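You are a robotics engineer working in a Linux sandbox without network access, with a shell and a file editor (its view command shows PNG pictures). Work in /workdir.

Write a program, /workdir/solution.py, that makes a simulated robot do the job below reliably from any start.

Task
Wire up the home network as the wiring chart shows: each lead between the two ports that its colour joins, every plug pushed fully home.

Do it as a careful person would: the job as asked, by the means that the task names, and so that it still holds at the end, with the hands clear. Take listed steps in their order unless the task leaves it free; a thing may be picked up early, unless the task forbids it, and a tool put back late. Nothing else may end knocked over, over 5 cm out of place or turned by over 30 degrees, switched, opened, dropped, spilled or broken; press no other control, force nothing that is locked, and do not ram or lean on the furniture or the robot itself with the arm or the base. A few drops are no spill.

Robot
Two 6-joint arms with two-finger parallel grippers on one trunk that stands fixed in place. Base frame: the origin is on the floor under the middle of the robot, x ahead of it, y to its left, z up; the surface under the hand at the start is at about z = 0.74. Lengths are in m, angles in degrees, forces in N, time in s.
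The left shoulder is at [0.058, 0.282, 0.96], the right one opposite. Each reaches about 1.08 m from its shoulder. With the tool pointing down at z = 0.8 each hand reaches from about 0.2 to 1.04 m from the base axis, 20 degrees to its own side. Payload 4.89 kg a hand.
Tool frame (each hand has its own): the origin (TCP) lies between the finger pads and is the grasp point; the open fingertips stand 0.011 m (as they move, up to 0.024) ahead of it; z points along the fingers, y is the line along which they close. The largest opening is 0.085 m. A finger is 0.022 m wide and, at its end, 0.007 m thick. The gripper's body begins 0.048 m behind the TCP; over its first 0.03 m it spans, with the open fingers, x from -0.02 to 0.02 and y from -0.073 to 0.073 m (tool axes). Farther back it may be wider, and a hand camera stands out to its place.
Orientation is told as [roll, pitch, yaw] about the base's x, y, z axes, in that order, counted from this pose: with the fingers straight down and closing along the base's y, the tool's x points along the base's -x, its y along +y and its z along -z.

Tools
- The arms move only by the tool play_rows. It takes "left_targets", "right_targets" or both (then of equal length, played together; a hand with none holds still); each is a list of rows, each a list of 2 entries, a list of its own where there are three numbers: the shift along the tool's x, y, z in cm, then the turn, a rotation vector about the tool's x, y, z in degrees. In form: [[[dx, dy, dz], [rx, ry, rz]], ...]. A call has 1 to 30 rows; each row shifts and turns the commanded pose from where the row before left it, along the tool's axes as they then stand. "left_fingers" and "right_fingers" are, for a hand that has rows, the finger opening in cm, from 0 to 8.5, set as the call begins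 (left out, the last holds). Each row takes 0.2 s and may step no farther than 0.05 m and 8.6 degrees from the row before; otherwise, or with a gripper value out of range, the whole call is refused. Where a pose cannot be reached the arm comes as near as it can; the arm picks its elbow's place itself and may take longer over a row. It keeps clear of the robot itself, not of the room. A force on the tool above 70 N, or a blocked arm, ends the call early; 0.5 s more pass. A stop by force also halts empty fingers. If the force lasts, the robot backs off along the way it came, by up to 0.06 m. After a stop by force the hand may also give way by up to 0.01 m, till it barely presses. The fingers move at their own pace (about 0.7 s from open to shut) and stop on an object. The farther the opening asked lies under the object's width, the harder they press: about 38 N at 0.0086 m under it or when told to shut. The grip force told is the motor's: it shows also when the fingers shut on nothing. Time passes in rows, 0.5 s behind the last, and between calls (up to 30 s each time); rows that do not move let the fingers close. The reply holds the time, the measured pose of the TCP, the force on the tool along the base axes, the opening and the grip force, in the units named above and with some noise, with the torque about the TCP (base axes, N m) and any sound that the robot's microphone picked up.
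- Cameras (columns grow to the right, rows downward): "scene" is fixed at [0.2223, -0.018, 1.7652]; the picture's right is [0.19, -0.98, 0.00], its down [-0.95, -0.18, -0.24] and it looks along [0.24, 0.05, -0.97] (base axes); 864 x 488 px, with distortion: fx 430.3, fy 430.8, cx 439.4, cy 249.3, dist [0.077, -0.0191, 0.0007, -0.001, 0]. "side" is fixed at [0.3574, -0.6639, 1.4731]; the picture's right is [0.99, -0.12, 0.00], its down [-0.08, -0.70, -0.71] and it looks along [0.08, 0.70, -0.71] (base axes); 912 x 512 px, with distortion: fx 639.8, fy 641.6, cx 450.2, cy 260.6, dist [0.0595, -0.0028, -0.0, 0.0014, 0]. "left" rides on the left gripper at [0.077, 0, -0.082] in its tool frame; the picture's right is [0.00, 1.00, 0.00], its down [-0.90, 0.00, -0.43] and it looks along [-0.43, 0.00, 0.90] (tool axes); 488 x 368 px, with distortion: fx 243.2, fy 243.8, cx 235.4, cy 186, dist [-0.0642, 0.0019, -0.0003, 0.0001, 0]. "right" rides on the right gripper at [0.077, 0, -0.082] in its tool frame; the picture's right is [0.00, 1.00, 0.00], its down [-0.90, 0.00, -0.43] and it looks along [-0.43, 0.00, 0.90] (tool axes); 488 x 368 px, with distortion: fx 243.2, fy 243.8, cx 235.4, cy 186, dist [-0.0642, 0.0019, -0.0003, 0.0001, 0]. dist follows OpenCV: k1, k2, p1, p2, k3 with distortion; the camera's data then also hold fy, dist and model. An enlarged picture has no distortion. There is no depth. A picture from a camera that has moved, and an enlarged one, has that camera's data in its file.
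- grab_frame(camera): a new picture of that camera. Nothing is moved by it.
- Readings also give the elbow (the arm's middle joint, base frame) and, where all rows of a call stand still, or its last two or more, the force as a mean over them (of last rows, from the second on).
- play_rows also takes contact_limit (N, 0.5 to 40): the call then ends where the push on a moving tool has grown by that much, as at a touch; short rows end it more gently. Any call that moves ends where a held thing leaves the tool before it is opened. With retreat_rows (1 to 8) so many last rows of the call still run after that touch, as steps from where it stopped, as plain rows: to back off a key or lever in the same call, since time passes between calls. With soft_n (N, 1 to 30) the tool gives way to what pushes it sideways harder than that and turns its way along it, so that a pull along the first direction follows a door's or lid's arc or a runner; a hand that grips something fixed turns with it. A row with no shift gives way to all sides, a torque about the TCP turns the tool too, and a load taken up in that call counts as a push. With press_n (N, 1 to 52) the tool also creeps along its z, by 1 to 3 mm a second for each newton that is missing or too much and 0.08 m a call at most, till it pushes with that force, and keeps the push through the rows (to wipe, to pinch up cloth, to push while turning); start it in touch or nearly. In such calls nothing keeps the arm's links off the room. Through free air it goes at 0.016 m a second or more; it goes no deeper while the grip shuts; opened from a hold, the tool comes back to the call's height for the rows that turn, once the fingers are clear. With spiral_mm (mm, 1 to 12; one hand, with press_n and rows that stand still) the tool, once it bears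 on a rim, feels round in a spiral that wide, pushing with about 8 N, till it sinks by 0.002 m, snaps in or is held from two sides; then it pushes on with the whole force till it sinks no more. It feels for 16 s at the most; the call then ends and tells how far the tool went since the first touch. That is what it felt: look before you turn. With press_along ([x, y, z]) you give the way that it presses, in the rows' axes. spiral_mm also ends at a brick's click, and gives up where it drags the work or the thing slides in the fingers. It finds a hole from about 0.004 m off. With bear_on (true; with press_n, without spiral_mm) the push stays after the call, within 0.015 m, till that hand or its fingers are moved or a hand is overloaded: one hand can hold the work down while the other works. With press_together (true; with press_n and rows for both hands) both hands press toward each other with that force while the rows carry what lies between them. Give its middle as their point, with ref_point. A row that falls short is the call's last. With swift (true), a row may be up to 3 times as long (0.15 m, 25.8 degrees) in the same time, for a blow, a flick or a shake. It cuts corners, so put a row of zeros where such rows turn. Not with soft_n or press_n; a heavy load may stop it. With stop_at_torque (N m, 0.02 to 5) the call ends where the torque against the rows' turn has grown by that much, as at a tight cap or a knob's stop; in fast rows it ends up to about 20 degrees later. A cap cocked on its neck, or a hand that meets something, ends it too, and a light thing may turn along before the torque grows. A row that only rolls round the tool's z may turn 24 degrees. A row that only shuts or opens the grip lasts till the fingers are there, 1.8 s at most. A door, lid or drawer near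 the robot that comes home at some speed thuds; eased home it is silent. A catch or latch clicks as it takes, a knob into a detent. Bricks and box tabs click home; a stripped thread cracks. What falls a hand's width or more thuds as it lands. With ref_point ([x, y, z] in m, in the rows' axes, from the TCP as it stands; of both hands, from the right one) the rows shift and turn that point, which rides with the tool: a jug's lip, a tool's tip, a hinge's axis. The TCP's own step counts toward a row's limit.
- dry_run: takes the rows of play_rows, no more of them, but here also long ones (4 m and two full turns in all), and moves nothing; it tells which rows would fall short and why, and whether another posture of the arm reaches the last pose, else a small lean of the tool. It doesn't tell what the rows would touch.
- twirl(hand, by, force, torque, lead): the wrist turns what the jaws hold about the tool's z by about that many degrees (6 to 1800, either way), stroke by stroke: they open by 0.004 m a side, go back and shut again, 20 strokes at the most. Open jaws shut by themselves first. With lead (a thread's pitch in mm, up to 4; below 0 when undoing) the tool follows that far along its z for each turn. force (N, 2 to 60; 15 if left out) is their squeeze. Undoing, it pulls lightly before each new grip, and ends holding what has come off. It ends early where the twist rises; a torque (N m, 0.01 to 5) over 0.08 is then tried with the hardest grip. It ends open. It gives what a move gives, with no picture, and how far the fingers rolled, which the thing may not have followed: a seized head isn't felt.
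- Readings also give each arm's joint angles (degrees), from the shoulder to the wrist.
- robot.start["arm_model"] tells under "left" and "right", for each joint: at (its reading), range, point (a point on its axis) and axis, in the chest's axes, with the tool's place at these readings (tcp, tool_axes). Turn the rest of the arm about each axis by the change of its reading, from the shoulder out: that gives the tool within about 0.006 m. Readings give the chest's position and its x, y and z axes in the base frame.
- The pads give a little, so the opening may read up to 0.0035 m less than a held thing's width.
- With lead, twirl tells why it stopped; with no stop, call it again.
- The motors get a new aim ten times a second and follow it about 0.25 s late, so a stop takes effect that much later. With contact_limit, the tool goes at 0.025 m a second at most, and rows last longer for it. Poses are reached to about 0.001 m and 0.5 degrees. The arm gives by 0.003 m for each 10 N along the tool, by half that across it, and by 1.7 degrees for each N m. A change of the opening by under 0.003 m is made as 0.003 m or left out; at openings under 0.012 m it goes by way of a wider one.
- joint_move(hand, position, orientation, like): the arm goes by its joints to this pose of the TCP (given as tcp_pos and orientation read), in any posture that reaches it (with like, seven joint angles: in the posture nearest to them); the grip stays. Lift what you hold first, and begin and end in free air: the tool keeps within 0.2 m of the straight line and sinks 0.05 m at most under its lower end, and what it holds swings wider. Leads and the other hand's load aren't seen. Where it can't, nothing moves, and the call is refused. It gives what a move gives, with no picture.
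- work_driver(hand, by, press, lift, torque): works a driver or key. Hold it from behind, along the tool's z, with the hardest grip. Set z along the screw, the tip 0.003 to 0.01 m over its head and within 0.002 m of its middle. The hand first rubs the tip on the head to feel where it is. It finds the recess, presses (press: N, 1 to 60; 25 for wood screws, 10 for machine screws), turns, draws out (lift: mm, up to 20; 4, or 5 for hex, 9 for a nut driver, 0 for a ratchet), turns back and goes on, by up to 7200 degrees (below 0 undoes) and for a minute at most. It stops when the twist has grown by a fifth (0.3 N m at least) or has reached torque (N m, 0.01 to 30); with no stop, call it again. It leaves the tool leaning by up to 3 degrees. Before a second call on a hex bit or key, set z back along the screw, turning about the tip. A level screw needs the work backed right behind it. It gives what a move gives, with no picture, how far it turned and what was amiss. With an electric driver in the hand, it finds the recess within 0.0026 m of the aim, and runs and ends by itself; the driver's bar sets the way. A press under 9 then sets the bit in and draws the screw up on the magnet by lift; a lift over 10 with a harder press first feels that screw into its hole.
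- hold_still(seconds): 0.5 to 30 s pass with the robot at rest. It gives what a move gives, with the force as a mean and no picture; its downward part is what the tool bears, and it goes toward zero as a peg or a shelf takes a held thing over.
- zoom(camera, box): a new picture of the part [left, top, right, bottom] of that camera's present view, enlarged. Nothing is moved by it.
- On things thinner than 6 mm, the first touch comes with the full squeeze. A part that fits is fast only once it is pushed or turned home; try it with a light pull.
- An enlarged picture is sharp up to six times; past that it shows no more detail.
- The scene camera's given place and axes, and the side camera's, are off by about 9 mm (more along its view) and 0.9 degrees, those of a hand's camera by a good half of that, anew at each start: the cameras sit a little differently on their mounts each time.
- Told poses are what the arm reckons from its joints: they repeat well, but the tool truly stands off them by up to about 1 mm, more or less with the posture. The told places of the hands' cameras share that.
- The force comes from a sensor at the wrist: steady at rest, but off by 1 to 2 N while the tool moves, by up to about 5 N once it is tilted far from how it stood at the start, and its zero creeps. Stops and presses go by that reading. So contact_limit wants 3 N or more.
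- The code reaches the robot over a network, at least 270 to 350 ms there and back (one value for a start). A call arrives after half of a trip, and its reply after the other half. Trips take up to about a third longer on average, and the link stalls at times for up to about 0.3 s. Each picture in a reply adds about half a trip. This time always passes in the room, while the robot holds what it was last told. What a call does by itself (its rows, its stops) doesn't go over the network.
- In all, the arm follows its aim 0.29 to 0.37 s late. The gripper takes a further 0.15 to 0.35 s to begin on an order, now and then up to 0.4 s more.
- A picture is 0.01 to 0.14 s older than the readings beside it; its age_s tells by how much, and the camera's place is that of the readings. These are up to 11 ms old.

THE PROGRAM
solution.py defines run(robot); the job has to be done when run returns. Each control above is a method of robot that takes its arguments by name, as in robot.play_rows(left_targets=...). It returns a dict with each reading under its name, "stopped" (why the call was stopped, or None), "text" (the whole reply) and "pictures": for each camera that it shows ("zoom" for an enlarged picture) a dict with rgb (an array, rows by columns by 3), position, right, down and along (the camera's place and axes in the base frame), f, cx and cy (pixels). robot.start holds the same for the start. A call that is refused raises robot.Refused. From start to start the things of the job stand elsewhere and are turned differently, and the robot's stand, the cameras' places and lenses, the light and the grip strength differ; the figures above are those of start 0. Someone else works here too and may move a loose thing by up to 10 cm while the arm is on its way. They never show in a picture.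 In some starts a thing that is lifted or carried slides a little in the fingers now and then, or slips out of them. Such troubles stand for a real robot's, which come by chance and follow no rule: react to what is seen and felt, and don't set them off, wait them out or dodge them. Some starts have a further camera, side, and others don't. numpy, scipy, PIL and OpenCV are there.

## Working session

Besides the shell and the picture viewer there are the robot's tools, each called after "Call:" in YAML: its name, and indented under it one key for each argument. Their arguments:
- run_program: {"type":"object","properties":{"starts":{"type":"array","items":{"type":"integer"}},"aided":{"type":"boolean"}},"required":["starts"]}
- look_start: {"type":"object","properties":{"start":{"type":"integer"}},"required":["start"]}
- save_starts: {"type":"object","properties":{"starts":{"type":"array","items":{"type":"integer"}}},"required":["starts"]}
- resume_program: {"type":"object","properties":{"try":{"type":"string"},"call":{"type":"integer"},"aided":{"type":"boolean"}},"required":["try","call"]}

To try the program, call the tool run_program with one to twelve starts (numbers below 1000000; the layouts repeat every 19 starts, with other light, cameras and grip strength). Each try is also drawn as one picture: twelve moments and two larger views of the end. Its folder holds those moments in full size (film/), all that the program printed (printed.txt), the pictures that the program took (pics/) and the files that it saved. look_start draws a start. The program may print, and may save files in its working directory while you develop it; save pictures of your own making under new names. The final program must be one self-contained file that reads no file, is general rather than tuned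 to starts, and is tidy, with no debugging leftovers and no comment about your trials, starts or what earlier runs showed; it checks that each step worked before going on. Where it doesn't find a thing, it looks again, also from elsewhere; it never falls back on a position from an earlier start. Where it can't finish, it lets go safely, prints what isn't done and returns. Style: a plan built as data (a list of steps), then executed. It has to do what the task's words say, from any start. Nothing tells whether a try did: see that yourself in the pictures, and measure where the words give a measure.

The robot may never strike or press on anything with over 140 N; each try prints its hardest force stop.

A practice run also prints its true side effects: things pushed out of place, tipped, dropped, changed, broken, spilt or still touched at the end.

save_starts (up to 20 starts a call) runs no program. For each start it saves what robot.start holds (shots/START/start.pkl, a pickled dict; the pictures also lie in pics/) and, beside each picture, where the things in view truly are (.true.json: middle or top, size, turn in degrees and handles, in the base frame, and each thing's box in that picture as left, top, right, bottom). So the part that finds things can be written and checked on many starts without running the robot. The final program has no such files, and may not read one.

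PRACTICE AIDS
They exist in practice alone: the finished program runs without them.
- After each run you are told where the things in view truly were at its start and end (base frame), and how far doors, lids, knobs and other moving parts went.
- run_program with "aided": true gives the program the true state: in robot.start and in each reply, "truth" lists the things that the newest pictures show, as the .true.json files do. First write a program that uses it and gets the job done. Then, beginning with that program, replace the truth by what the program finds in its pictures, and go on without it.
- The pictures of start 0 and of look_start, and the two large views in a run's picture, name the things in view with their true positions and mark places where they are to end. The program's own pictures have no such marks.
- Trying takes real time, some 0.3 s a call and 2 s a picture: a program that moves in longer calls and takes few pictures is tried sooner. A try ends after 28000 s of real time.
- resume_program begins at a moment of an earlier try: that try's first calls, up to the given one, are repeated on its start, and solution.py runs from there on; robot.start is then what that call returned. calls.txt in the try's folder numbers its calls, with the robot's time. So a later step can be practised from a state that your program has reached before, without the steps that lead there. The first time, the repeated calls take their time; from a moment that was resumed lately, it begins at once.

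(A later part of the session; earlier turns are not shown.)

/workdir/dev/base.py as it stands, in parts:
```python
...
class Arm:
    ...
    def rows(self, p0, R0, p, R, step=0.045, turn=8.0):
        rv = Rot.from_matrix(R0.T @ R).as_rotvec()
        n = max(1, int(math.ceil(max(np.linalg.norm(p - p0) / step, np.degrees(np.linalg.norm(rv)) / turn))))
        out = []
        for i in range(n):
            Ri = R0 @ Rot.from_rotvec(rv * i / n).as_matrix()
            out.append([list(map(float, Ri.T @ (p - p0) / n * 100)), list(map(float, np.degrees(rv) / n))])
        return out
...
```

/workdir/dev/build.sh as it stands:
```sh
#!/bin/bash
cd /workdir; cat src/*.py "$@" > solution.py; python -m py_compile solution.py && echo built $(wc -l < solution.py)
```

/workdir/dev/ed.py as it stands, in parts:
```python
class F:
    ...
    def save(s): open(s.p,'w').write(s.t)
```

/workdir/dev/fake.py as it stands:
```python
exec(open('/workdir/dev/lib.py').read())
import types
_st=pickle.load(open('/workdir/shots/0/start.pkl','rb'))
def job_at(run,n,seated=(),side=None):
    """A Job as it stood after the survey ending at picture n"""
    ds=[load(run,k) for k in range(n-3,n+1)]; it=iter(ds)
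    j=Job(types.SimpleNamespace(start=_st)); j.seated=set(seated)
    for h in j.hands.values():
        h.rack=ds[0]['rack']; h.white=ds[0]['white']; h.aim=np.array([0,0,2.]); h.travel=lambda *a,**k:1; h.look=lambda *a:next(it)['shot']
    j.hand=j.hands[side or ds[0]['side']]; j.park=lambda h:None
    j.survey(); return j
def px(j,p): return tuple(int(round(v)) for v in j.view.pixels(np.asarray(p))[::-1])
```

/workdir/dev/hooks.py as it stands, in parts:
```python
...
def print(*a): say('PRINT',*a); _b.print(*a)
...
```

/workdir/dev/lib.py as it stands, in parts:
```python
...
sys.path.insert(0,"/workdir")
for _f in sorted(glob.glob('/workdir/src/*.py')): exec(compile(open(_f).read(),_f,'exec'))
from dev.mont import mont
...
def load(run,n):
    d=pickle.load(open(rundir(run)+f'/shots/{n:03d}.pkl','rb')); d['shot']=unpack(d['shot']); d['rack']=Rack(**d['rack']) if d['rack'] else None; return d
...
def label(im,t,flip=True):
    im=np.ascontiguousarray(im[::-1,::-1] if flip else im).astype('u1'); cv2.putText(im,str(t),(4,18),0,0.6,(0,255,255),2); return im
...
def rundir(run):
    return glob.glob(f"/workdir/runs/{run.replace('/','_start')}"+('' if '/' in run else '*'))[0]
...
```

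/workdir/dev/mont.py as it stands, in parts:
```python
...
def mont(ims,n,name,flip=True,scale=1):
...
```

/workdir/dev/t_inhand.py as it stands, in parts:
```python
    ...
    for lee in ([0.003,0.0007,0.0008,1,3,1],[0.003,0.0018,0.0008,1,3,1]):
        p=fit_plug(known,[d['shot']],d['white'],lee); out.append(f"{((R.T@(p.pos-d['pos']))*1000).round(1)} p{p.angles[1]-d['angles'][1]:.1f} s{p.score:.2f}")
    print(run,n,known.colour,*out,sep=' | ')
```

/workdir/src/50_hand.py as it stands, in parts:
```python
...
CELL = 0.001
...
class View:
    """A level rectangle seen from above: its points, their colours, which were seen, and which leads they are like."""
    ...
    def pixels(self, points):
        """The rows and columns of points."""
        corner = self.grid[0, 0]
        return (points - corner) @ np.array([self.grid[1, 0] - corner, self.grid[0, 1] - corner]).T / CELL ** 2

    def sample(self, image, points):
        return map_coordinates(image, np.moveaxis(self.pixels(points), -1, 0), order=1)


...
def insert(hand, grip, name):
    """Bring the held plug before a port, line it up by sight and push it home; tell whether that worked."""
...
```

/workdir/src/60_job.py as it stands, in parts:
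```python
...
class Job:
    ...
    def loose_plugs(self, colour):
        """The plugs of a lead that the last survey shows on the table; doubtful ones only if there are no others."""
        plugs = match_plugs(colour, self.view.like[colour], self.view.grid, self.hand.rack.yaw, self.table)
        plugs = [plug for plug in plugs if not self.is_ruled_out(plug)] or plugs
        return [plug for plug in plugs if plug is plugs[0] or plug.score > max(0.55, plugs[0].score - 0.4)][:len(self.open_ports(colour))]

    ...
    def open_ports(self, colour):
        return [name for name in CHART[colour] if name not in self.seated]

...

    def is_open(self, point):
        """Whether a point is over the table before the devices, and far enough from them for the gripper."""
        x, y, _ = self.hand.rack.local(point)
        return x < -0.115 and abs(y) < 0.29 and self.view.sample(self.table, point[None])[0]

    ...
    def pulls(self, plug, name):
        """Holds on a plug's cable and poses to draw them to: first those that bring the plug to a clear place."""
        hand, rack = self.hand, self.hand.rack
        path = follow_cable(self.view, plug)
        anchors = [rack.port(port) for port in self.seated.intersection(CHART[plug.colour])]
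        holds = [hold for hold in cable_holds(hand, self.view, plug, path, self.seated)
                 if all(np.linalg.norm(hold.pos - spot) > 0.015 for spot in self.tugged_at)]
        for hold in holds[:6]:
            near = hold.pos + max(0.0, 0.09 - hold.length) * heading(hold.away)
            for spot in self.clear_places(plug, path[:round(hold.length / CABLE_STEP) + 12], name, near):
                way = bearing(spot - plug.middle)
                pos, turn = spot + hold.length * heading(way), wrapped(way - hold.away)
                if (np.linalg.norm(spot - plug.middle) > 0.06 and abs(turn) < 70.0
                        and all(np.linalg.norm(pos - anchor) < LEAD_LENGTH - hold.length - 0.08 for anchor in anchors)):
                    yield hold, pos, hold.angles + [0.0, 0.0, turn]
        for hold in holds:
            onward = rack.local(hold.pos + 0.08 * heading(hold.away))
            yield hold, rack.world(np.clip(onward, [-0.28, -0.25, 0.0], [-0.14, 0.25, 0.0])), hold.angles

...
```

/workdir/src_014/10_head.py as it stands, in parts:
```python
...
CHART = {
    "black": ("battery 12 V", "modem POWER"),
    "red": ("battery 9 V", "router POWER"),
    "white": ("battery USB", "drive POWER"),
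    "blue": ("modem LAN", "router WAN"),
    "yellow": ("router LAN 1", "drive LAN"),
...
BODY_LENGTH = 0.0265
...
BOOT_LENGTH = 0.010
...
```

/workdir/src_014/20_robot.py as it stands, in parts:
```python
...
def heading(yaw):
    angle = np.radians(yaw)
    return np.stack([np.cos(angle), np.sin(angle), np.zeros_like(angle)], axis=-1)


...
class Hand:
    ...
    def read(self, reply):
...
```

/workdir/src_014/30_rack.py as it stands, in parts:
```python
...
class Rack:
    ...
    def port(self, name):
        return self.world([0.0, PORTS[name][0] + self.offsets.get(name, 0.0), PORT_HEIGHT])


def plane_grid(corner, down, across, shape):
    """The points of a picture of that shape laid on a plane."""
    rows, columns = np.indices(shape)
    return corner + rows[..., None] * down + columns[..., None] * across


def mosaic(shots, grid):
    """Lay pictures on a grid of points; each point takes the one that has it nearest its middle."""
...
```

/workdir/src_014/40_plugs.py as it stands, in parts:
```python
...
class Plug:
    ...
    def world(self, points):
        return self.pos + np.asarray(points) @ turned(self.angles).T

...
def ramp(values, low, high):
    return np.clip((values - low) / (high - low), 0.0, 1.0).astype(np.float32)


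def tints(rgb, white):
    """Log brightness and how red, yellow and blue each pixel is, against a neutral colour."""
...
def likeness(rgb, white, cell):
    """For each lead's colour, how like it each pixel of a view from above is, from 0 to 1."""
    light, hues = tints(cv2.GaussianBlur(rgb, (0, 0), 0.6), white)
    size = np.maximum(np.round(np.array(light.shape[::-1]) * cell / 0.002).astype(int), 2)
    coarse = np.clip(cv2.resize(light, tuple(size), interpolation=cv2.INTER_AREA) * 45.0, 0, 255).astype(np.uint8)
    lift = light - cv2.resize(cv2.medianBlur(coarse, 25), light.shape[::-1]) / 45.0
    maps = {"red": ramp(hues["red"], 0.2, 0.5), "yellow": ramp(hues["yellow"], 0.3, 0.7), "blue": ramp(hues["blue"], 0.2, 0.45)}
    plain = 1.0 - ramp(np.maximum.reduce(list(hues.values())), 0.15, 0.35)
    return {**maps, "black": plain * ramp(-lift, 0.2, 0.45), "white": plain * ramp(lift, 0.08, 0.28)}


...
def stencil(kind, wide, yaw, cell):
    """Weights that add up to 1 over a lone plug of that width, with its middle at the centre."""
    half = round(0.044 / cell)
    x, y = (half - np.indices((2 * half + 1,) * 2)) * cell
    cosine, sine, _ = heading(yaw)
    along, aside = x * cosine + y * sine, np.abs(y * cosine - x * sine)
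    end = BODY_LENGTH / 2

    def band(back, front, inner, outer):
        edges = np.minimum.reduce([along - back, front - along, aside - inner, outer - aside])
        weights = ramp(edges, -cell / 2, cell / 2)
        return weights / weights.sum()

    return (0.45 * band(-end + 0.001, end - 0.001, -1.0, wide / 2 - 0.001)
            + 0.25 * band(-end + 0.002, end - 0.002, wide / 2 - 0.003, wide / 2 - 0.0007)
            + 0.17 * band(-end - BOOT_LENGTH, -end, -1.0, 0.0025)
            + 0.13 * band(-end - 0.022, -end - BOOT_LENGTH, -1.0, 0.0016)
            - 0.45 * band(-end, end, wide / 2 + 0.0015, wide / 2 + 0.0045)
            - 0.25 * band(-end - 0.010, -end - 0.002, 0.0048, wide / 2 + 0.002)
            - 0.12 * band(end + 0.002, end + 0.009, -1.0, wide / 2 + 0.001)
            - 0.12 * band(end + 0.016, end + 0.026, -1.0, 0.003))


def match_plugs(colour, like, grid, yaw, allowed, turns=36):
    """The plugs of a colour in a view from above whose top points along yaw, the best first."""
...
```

View /workdir/view/show.png

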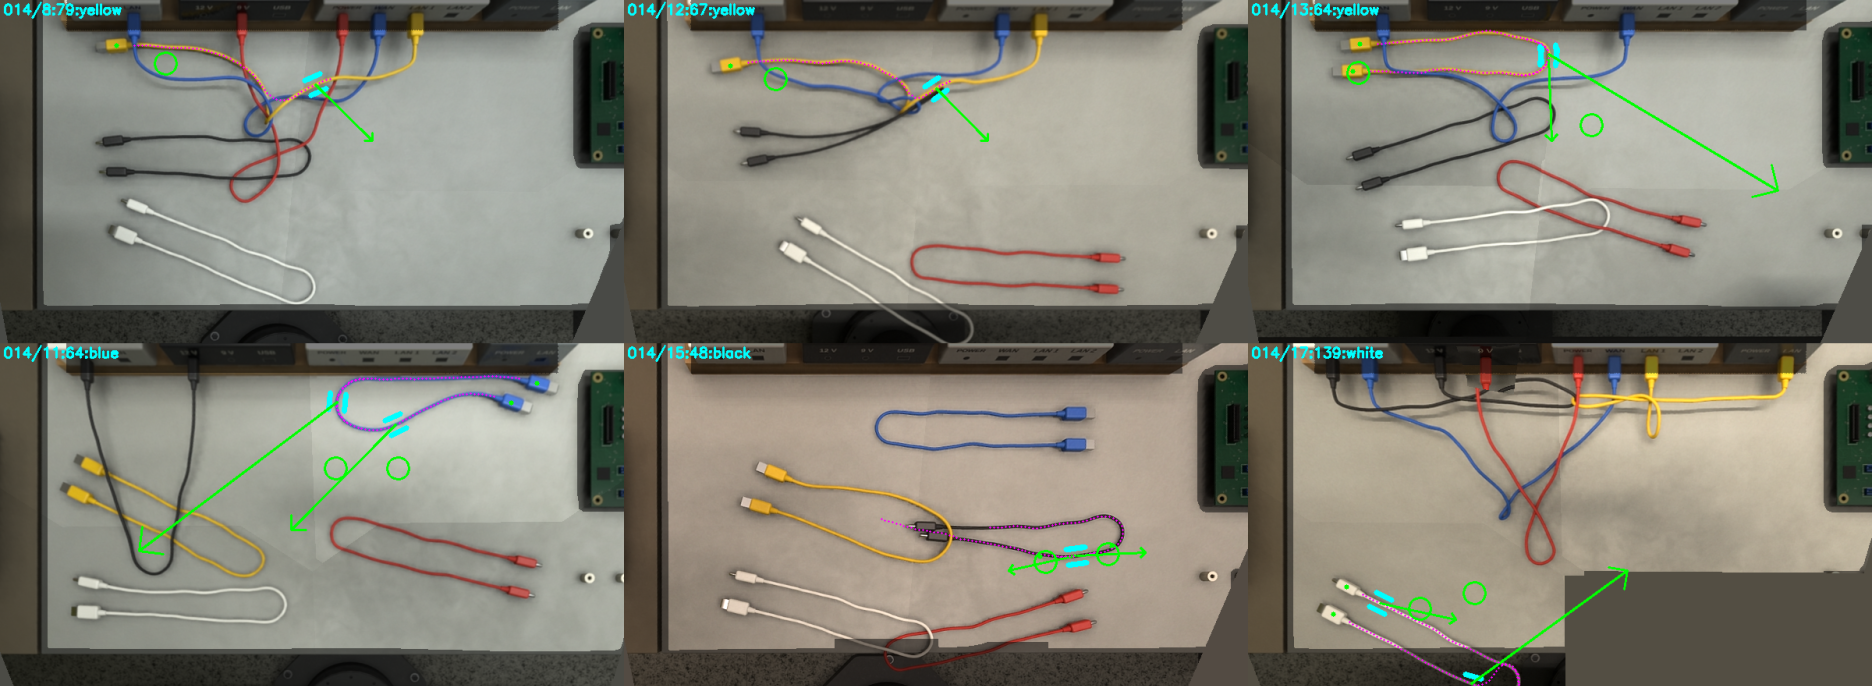

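```bash
cd /workdir; cat > dev/t_cand.py <<'E'
exec(open('/workdir/dev/fake.py').read())
import re
out=[]
for s in (3,5,6,10,11,14,15,17,16,12):
    run=f'014/{s}'; k=0; ns=[]
    for f in sorted(glob.glob(rundir(run)+'/shots/*.pkl')):
        n=int(f[-7:-4]); d=pickle.load(open(f,'rb'))
        k=k+1 if d['by'] in('<listcomp>','survey') and d['rack'] else 0
        if k and k%4==0: ns.append(n)
    for n in ns[1::3]+([48,54,66] if s==15 else []):
        truth={}
        for m in range(n-3,n+1):
            d=load(run,m); truth.update({(t['name'],tuple(np.round(t['centre'],2))):t for t in d['truth']})
        r=d['rack']
        seated=[nm for c in CHART for nm in CHART[c] if any(t['name'].startswith(c) and np.linalg.norm(np.array(t['centre'])-r.port(nm))<0.02 for t in truth.values())]
        j=job_at(run,n,seated)
        for c in CHART:
            if j.open_ports(c):
                T=[np.array(t['centre']) for t in truth.values() if t['name'].startswith(c) and t['centre'][2]<0.775]
                out.append((run,n,c,(j.view.like[c]*255).astype('u1'),j.table,j.view.grid[0,0],r.yaw,T))
pickle.dump(out,open('/workdir/dev/cand.pkl','wb')); print(len(out))
E
time python dev/t_cand.py
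cat > dev/t_cand2.py <<'E'
exec(open('/workdir/dev/lib.py').read())
D=pickle.load(open('/workdir/dev/cand.pkl','rb')); rows=[]
for run,n,c,like,table,corner,yaw,T in D:
    like=like.astype('f4')/255; grid=plane_grid(corner,-CELL*heading(yaw),-CELL*heading(yaw+90),like.shape); v=View(grid,None,None,{})
    P=match_plugs(c,like,grid,yaw,table)
    for i,p in enumerate(P):
        dist=min([np.linalg.norm((p.middle-t)[:2]) for t in T]+[9])
        fill=v.sample(like,p.world([[x,y,0] for x in np.linspace(-0.023,-0.003,9) for y in (-0.004,0.004)])).mean()
        rows.append((run,n,c,i,p.score,float(fill),float(dist)))
    for t in T:
        if not any(np.linalg.norm((p.middle-t)[:2])<0.012 for p in P): rows.append((run,n,c,-1,0,0,0))
pickle.dump(rows,open('/workdir/dev/cand_rows.pkl','wb'))
for c in CHART:
    t=[r for r in rows if r[2]==c and r[6]<0.012]; f=[r for r in rows if r[2]==c and r[6]>=0.012]
    print(c,'true',len(t),'lowest',' '.join(f"{r[4]:.2f}/{r[5]:.2f}/{r[6]*1000:.0f}" for r in sorted(t,key=lambda r:r[4])[:14]))
    print(c,'false',len(f),'highest',' '.join(f"{r[4]:.2f}/{r[5]:.2f}/{r[6]*1000:.0f}" for r in sorted(f,key=lambda r:-r[4])[:14]))
print([r[:3] for r in rows if r[3]<0])
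E
time python dev/t_cand2.py
```

```text
253
black true 107 lowest 0.00/0.00/0 0.00/0.00/0 0.00/0.00/0 0.00/0.00/0 0.00/0.00/0 0.00/0.00/0 0.00/0.00/0 0.00/0.00/0 0.00/0.00/0 0.00/0.00/0 0.00/0.00/0 0.00/0.00/0 0.56/0.55/12 0.58/0.69/10
black false 130 highest 0.87/0.99/134 0.87/0.99/138 0.86/0.99/116 0.85/0.99/135 0.82/1.00/56 0.78/0.93/13 0.76/0.81/16 0.75/0.96/22 0.75/0.81/16 0.75/0.81/16 0.75/0.79/16 0.75/0.78/16 0.75/0.81/13 0.74/0.77/148
red true 135 lowest 0.57/0.56/11 0.58/0.56/11 0.60/0.56/10 0.69/0.69/12 0.69/0.70/12 0.70/0.73/11 0.70/0.72/12 0.70/0.70/12 0.70/0.72/12 0.72/0.75/10 0.72/0.76/11 0.73/0.78/11 0.73/0.78/11 0.74/0.86/11
red false 165 highest 0.76/0.80/14 0.76/0.79/14 0.75/0.76/14 0.74/0.75/14 0.74/0.75/14 0.73/0.74/13 0.73/0.66/15 0.73/0.71/14 0.73/0.67/16 0.73/0.72/13 0.73/0.67/16 0.73/0.66/16 0.72/0.72/14 0.72/0.71/13
white true 174 lowest 0.53/0.77/12 0.53/0.58/10 0.53/0.77/11 0.54/0.56/11 0.54/0.81/9 0.54/0.80/11 0.54/0.81/11 0.55/0.78/11 0.55/0.80/11 0.55/0.83/10 0.55/0.83/10 0.55/0.60/11 0.56/0.60/12 0.56/0.61/11
white false 171 highest 0.76/0.84/376 0.76/0.83/376 0.74/0.81/568 0.73/0.81/376 0.69/0.70/322 0.67/0.39/332 0.66/0.63/14 0.65/0.63/14 0.65/0.36/332 0.64/0.57/13 0.64/0.57/14 0.63/0.57/14 0.63/0.59/13 0.63/0.61/358
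blue true 69 lowest 0.50/0.58/12 0.50/0.54/10 0.51/0.56/9 0.52/0.61/12 0.52/0.61/12 0.54/0.56/10 0.54/0.56/10 0.56/0.59/11 0.68/0.92/7 0.69/0.95/8 0.75/0.72/2 0.79/1.00/3 0.79/1.00/3 0.83/1.00/1
blue false 96 highest 0.69/0.81/13 0.69/0.81/13 0.68/0.81/13 0.68/0.81/13 0.68/0.87/14 0.68/0.78/14 0.68/0.78/14 0.68/0.78/15 0.67/0.81/13 0.67/0.81/13 0.67/0.78/13 0.66/0.73/15 0.66/0.98/60 0.66/0.74/14
yellow true 100 lowest 0.45/0.40/11 0.48/0.53/12 0.48/0.52/11 0.49/0.54/9 0.49/0.54/9 0.50/0.55/9 0.50/0.56/9 0.51/0.54/12 0.52/0.57/11 0.52/0.59/8 0.52/0.56/9 0.52/0.56/9 0.52/0.55/12 0.53/0.57/9
yellow false 130 highest 0.67/0.76/13 0.67/0.78/15 0.67/0.75/14 0.66/0.79/15 0.66/0.71/15 0.65/0.68/16 0.65/0.76/13 0.64/0.76/14 0.64/0.68/16 0.64/0.88/14 0.64/0.74/14 0.63/0.75/13 0.63/0.68/16 0.63/0.68/16
[('014/15', 48, 'black'), ('014/15', 48, 'black'), ('014/15', 66, 'black'), ('014/15', 66, 'black'), ('014/15', 48, 'black'), ('014/15', 48, 'black'), ('014/15', 54, 'black'), ('014/15', 66, 'black'), ('014/15', 66, 'black'), ('014/17', 74, 'black'), ('014/17', 74, 'black'), ('014/17', 97, 'black')]
real	0m24.925s
user	0m23.187s
sys	0m2.162s

real	4m1.312s
user	4m1.062s
sys	0m0.088s
```

```bash
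cd /workdir; cat > dev/t_cand3.py <<'E'
exec(open('/workdir/dev/lib.py').read())
D=pickle.load(open('/workdir/dev/cand.pkl','rb')); rows=pickle.load(open('/workdir/dev/cand_rows.pkl','rb'))
bad=sorted({r[:3] for r in rows if r[3]<0 or (r[6]>0.03 and r[4]>0.66)}); print(bad)
ims=[]
for key in bad[:12]:
    run,n,c,like,table,corner,yaw,T=[d for d in D if d[:3]==key][0]
    grid=plane_grid(corner,-CELL*heading(yaw),-CELL*heading(yaw+90),like.shape); v=View(grid,None,None,{})
    rgb=mosaic([load(run,k)['shot'] for k in range(n-3,n+1)],grid)[0]
    im=np.clip(rgb*0.9,0,255).astype('u1'); im[...,1]=np.maximum(im[...,1],like*0.8).astype('u1'); im[~table]//=2
    for p in match_plugs(c,like.astype('f4')/255,grid,yaw,table):
        q=tuple(int(x) for x in v.pixels(p.middle)[::-1]); cv2.circle(im,q,9,(255,0,255),2); cv2.putText(im,f'{p.score:.2f}',(q[0]+8,q[1]-8),0,0.6,(255,255,0),2)
    ims.append(label(im,key,False))
mont(ims,3,'/workdir/view/show.png',False,0.68)
E
python dev/t_cand3.py
```

```text
[('014/11', 88, 'white'), ('014/12', 73, 'black'), ('014/12', 91, 'black'), ('014/12', 109, 'black'), ('014/15', 48, 'black'), ('014/15', 54, 'black'), ('014/15', 66, 'black'), ('014/16', 260, 'black'), ('014/16', 287, 'black'), ('014/17', 52, 'black'), ('014/17', 74, 'black'), ('014/17', 97, 'black'), ('014/17', 146, 'white'), ('014/17', 165, 'white'), ('014/17', 184, 'white'), ('014/3', 55, 'blue')]
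```

View /workdir/view/show.png

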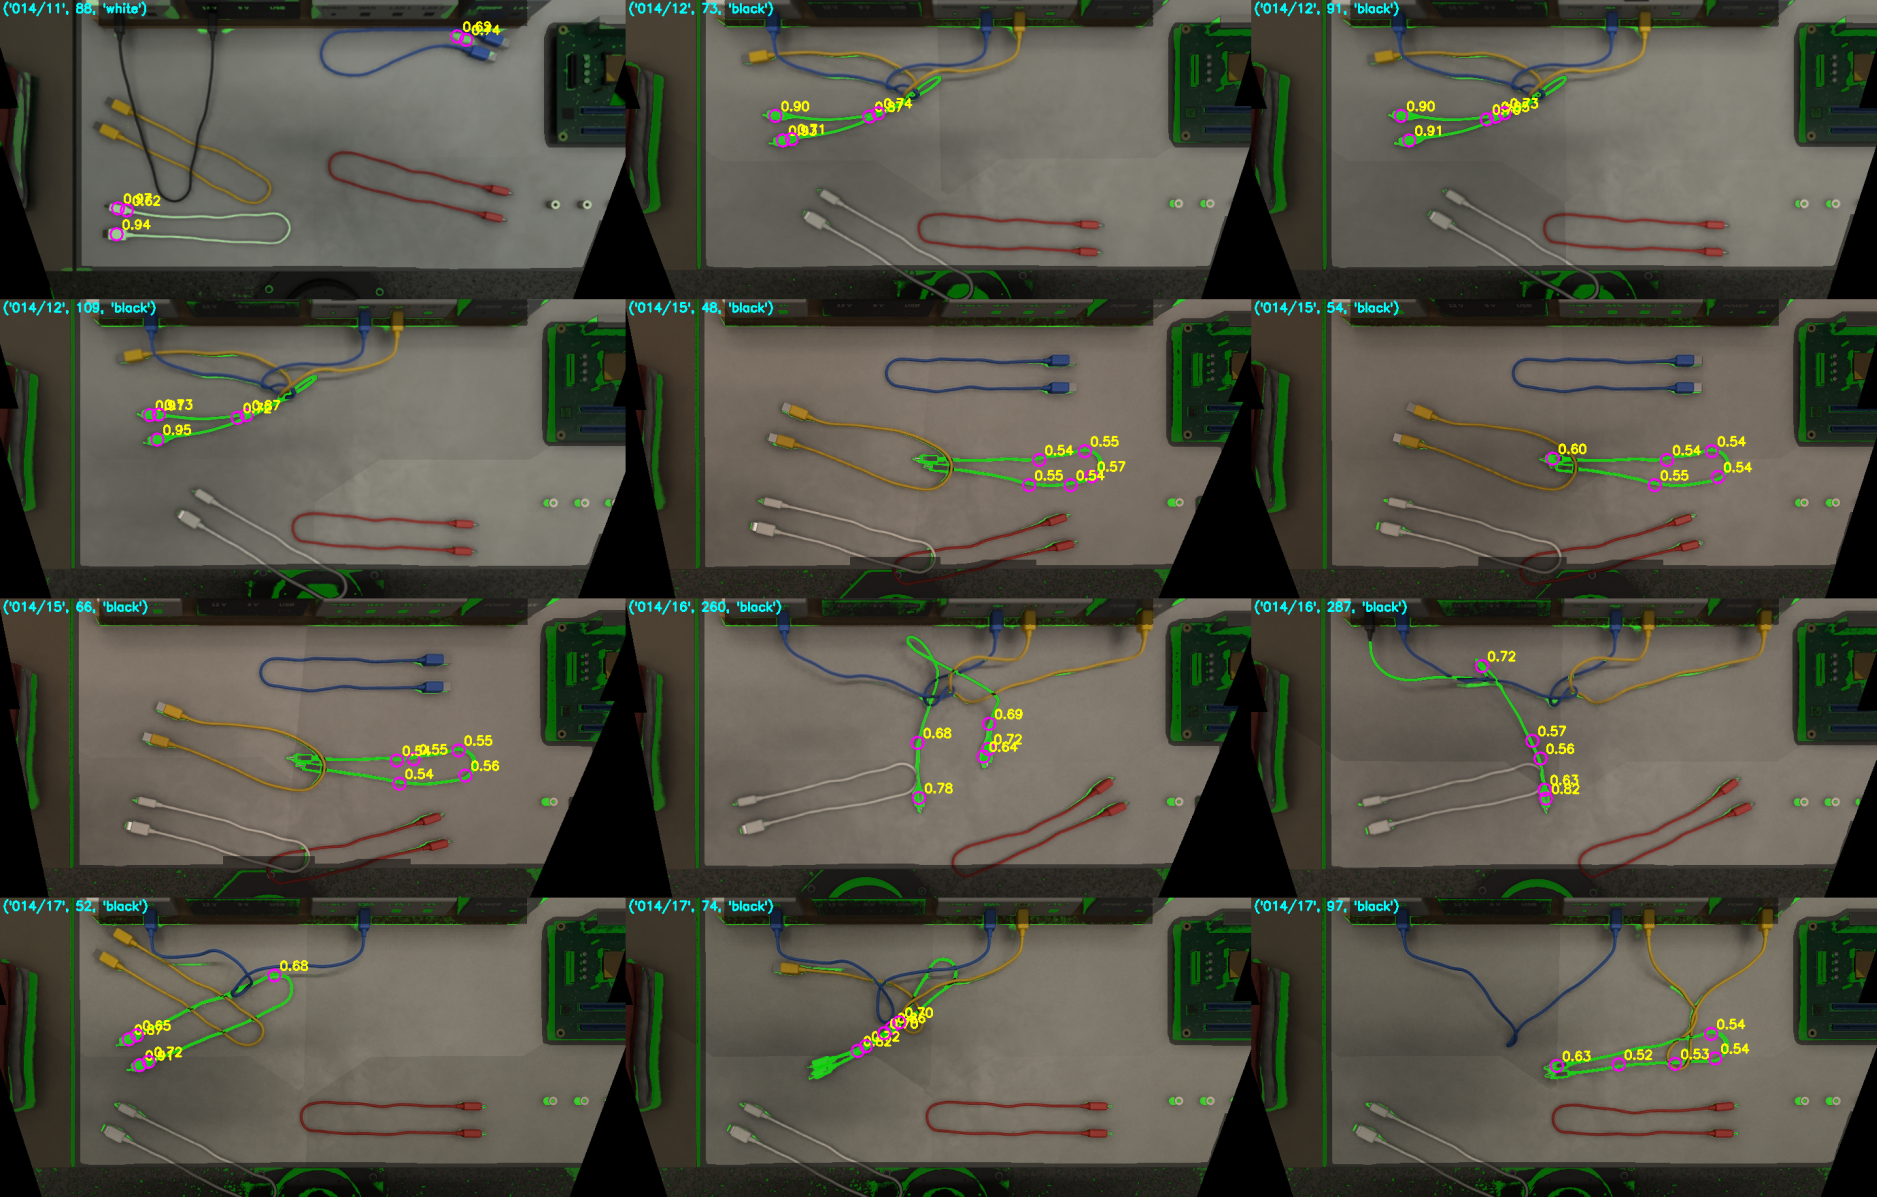

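```bash
cd /workdir; python - <<'E'
import sys; sys.path.insert(0,'/workdir')
from dev.ed import F
p=F('src/40_plugs.py')
p.rep('''    plain = 1.0 - ramp(np.maximum.reduce(list(hues.values())), 0.15, 0.35)
    return {**maps, "black": plain * ramp(-lift, 0.2, 0.45), "white": plain * ramp(lift, 0.08, 0.28)}
''','''    _, steady_hues = tints(cv2.GaussianBlur(rgb, (0, 0), 0.9) + 9.0 * white, white)
    plain = 1.0 - ramp(np.maximum.reduce(list(steady_hues.values())), 0.13, 0.3)
    return {**maps, "black": plain * ramp(-lift, 0.2, 0.45), "white": plain * ramp(lift, 0.08, 0.28)}
''').save()
E
python dev/t_cand.py
cat > dev/t_cand4.py <<'E'
exec(open('/workdir/dev/lib.py').read())
import functools
D=[d for d in pickle.load(open('/workdir/dev/cand.pkl','rb')) if len(d[7])]
D=[d for i,d in enumerate(D) if d[2]=='black' or i%4==0]
def mk(side,back,ahead,aw):
  @functools.cache
  def stencil(kind, wide, yaw, cell):
    half = round(0.044 / cell)
    x, y = (half - np.indices((2 * half + 1,) * 2)) * cell
    cosine, sine, _ = heading(yaw)
    along, aside = x * cosine + y * sine, np.abs(y * cosine - x * sine)
    end = BODY_LENGTH / 2
    def band(back, front, inner, outer):
        edges = np.minimum.reduce([along - back, front - along, aside - inner, outer - aside])
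        weights = ramp(edges, -cell / 2, cell / 2)
        return weights / weights.sum()
    return (0.45 * band(-end + 0.001, end - 0.001, -1.0, wide / 2 - 0.001)
            + 0.25 * band(-end + 0.002, end - 0.002, wide / 2 - 0.003, wide / 2 - 0.0007)
            + 0.17 * band(-end - BOOT_LENGTH, -end, -1.0, 0.0025)
            + 0.13 * band(-end - 0.022, -end - BOOT_LENGTH, -1.0, 0.0016)
            - side * band(-end, end, wide / 2 + 0.0015, wide / 2 + 0.0045)
            - back * band(-end - 0.010, -end - 0.002, 0.0048, wide / 2 + 0.002)
            - 0.12 * band(end + 0.002, end + 0.009, -1.0, wide / 2 + 0.001)
            - ahead * band(end + 0.014, end + 0.024, -1.0, aw))
  return stencil
for par in ((0.45,0.25,0.12,0.003),(0.45,0.25,0.5,0.014),(0.3,0.2,0.6,0.016),(0.25,0.15,0.8,0.018)):
    stencil=mk(*par); rows=[]
    for run,n,c,like,table,corner,yaw,T in D:
        like=like.astype('f4')/255; grid=plane_grid(corner,-CELL*heading(yaw),-CELL*heading(yaw+90),like.shape)
        P=match_plugs(c,like[:,100:-130].copy(),grid[:,100:-130],yaw,table[:,100:-130])
        dist=[min(np.linalg.norm((p.middle-t)[:2]) for t in T) for p in P]
        true=[p.score for p,d in zip(P,dist) if d<0.018]; false=[p.score for p,d in zip(P,dist) if d>=0.025]
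        worst=min(max([p.score for p in P if np.linalg.norm((p.middle-t)[:2])<0.01]+[0]) for t in T)
        rows.append((max(true+[0]),worst,max(false+[0]),run[4:],n,c[:3]))
    print(par,'wrong top',sum(r[0]<r[2] for r in rows),'of',len(rows))
    print('  best true lowest',' '.join(f"{r[0]:.2f}/{r[2]:.2f}:{r[3]}:{r[4]}{r[5]}" for r in sorted(rows)[:9]))
    print('  worst true',np.percentile([r[1] for r in rows],[5,10,20,50]).round(2),'false',np.percentile([r[2] for r in rows],[50,80,90,95,100]).round(2),flush=True)
E
time python dev/t_cand4.py
```

```text
253
(0.45, 0.25, 0.12, 0.003) wrong top 5 of 99
  best true lowest 0.00/0.56:15:66bla 0.00/0.56:15:66bla 0.00/0.57:15:48bla 0.00/0.57:15:48bla 0.00/0.85:17:74bla 0.60/0.55:15:54bla 0.63/0.55:17:97bla 0.71/0.49:12:136yel 0.77/0.63:15:88bla
  worst true [0.   0.76 0.87 0.91] false [0.   0.58 0.64 0.72 0.87]
(0.45, 0.25, 0.5, 0.014) wrong top 5 of 99
  best true lowest 0.52/0.57:15:48bla 0.52/0.57:15:48bla 0.54/0.56:15:66bla 0.54/0.56:15:66bla 0.60/0.54:15:54bla 0.63/0.55:17:97bla 0.69/0.72:17:74bla 0.71/0.49:12:136yel 0.76/0.62:15:88bla
  worst true [0.   0.75 0.86 0.91] false [0.   0.56 0.59 0.72 0.76]
(0.3, 0.2, 0.6, 0.016) wrong top 2 of 99
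  best true lowest 0.55/0.57:15:48bla 0.55/0.57:15:48bla 0.57/0.56:15:66bla 0.57/0.56:15:66bla 0.66/0.54:15:54bla 0.70/0.55:17:97bla 0.74/0.51:12:136yel 0.77/0.72:17:74bla 0.79/0.61:15:88bla
  worst true [0.52 0.79 0.88 0.92] false [0.   0.56 0.6  0.72 0.78]
(0.25, 0.15, 0.8, 0.018) wrong top 2 of 99
  best true lowest 0.56/0.57:15:48bla 0.56/0.57:15:48bla 0.59/0.56:15:66bla 0.59/0.56:15:66bla 0.69/0.54:15:54bla 0.72/0.55:17:97bla 0.75/0.51:12:136yel 0.79/0.60:15:88bla 0.81/0.49:12:230yel
  worst true [0.55 0.79 0.88 0.93] false [0.   0.56 0.6  0.69 0.78]
real	3m21.066s
user	3m21.121s
sys	0m0.116s
```

```bash
cd /workdir; python - <<'E'
import sys; sys.path.insert(0,'/workdir')
from dev.ed import F
p=F('src/40_plugs.py')
p.rep("- 0.45 * band(-end, end, wide / 2 + 0.0015","- 0.3 * band(-end, end, wide / 2 + 0.0015")
p.rep("- 0.25 * band(-end - 0.010, -end - 0.002","- 0.2 * band(-end - 0.010, -end - 0.002")
p.rep("- 0.12 * band(end + 0.016, end + 0.026, -1.0, 0.003))","- 0.6 * band(end + 0.014, end + 0.024, -1.0, 0.016))").save()
E
cat > dev/t_b.py <<'E'
exec(open('/workdir/dev/fake.py').read())
ims=[]
for run,n,c in (('014/15',48,(0.513,0.07)),('014/17',97,None),('014/16',260,None),('014/15',88,None)):
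    j=job_at(run,n); p=j.loose_plugs('black')[0]
    r,q=j.view.pixels(np.array([*c,0.747]) if c else p.middle).astype(int); s=np.s_[r-35:r+35,q-45:q+45]
    rgb=j.view.rgb[s]; light=tints(rgb,j.hand.white)[0]; print(run,n,np.round(np.sort((light-np.median(light)).ravel())[[20,100,200,400,600]],2))
    for im in (np.clip(rgb*1.8,0,255),np.repeat(j.view.like['black'][s][...,None]*255,3,-1)): ims.append(cv2.resize(im.astype('u1'),None,fx=5,fy=5,interpolation=cv2.INTER_NEAREST))
mont(ims,4,'/workdir/view/show.png',False,1)
E
python dev/t_b.py
```

```text
014/15 48 [-1.98 -1.65 -1.44 -1.07 -0.77]
014/17 97 [-2.07 -1.59 -1.35 -1.02 -0.67]
014/16 260 [-1.49 -1.17 -0.93 -0.52 -0.38]
014/15 88 [-1.85 -1.39 -1.08 -0.79 -0.59]
```

View /workdir/view/show.png

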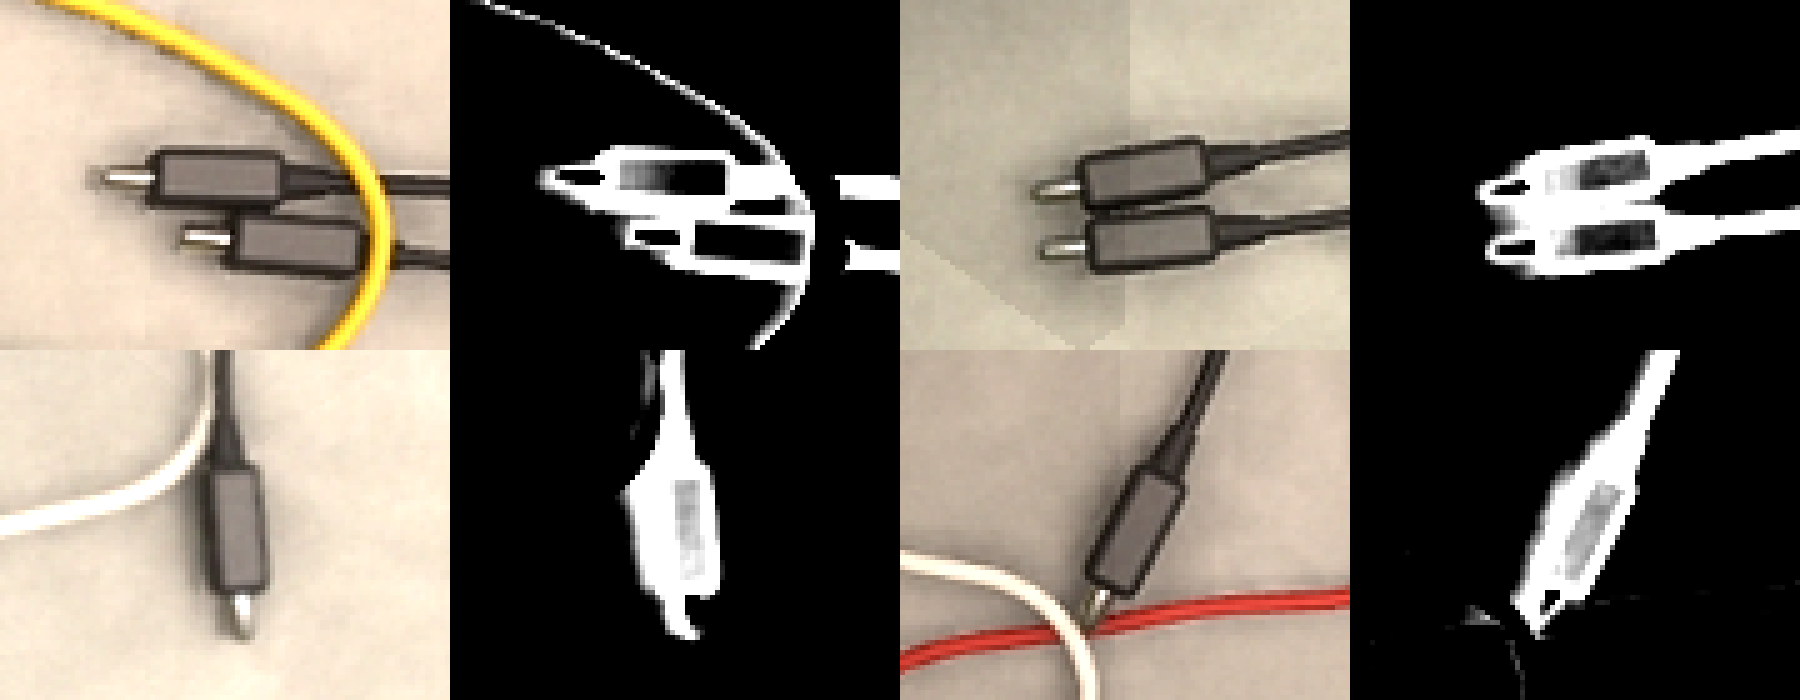

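```bash
cd /workdir; python - <<'E'
import sys; sys.path.insert(0,'/workdir')
from dev.ed import F
F('src/40_plugs.py').rep("cv2.medianBlur(coarse, 25)","cv2.medianBlur(coarse, 39)").save()
F('src/60_job.py').rep('''                 if all(np.linalg.norm(hold.pos - spot) > 0.015 for spot in self.tugged_at)]''','''                 if self.on_table(hold.pos) and all(np.linalg.norm(hold.pos - spot) > 0.015 for spot in self.tugged_at)]''').rep('''    def is_open(self, point):''','''    def on_table(self, point):
        return self.view.sample(self.table, point[None])[0]

    def is_open(self, point):''').rep("abs(y) < 0.29 and self.view.sample(self.table, point[None])[0]","abs(y) < 0.29 and self.on_table(point)").save()
F('dev/t_cand4.py').rep("((0.45,0.25,0.12,0.003),(0.45,0.25,0.5,0.014),(0.3,0.2,0.6,0.016),(0.25,0.15,0.8,0.018))","((0.3,0.2,0.6,0.016),)").rep("d[2]=='black' or i%4==0","d[2] in ('black','white') or i%4==0").save()
E
python dev/t_cand.py; python dev/t_cand4.py; cat dev/t_crowd.py | head -30
```

```text
253
(0.3, 0.2, 0.6, 0.016) wrong top 1 of 150
  best true lowest 0.62/0.57:15:66bla 0.62/0.57:15:66bla 0.64/0.54:15:54bla 0.66/0.58:15:48bla 0.66/0.58:15:48bla 0.72/0.73:17:74bla 0.74/0.51:12:136yel 0.76/0.55:17:97bla 0.80/0.55:16:211bla
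  worst true [0.73 0.83 0.87 0.89] false [0.5  0.61 0.64 0.73 0.82]
exec(open('/workdir/dev/lib.py').read())
ims=[]; last=None; vals=[]
for run,n,d,f in cases(sys.argv[1:],'examine'):
    p=f[-1][1] if f[-1][0].angles[1]==0 and len(f)>1 and abs(f[-1][0].pos[2]-f[-1][1].pos[2])<3e-4 else max((b for a,b in f),key=lambda b:b.score)
    if p.score<0.42 or (last is not None and np.linalg.norm(last-p.pos)<0.01): continue
    last=p.pos; x,y=strands_near(d['shot'],d['white'],p).T; op=p.section[0]+0.01
    c=np.sum((x > -BODY_LENGTH - 0.004) & (x < -0.002) & (np.abs(y) < op / 2 + 0.006)); vals.append(int(c))
    if c>0:
        im=d['shot'].rgb.astype('u1').copy()
        for u,v in d['shot'].project(replace(p,angles=p.angles*[0,0,1]).world(np.c_[x,y,0*x-0.002])): im[int(np.clip(v,0,367)),int(np.clip(u,0,487))]=(255,0,255)
        u,v=d['shot'].project(p.middle).astype(int); u=np.clip(u,110,377); v=np.clip(v,110,257)
        ims.append((c,label(im[v-110:v+110,u-110:u+110],f'{run}:{n} {c}')))
print(len(vals),sorted(vals)[::-1][:len(ims)+1])
mont([i for c,i in sorted(ims,key=lambda t:t[0])][:24],8,'/workdir/view/show.png',False,1.05)
```

```bash
cd /workdir; python dev/t_crowd.py 014/10 014/14 014/3 014/6 014/5; sed "s#/workdir/src/#/workdir/src_014/#" dev/lib.py > /tmp/lib014.py; sed "s#/workdir/dev/lib.py#/tmp/lib014.py#" dev/t_crowd.py > /tmp/t_crowd014.py; python /tmp/t_crowd014.py 014/10 014/14 014/3 014/6 014/5; dev/build.sh dev/hooks.py
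```

```text
70 [272, 173, 162, 116, 83, 74, 62, 39, 33, 17, 6, 3, 0]
70 [272, 162, 121, 116, 83, 74, 62, 28, 21, 18, 9, 6, 0]
built 1570
```

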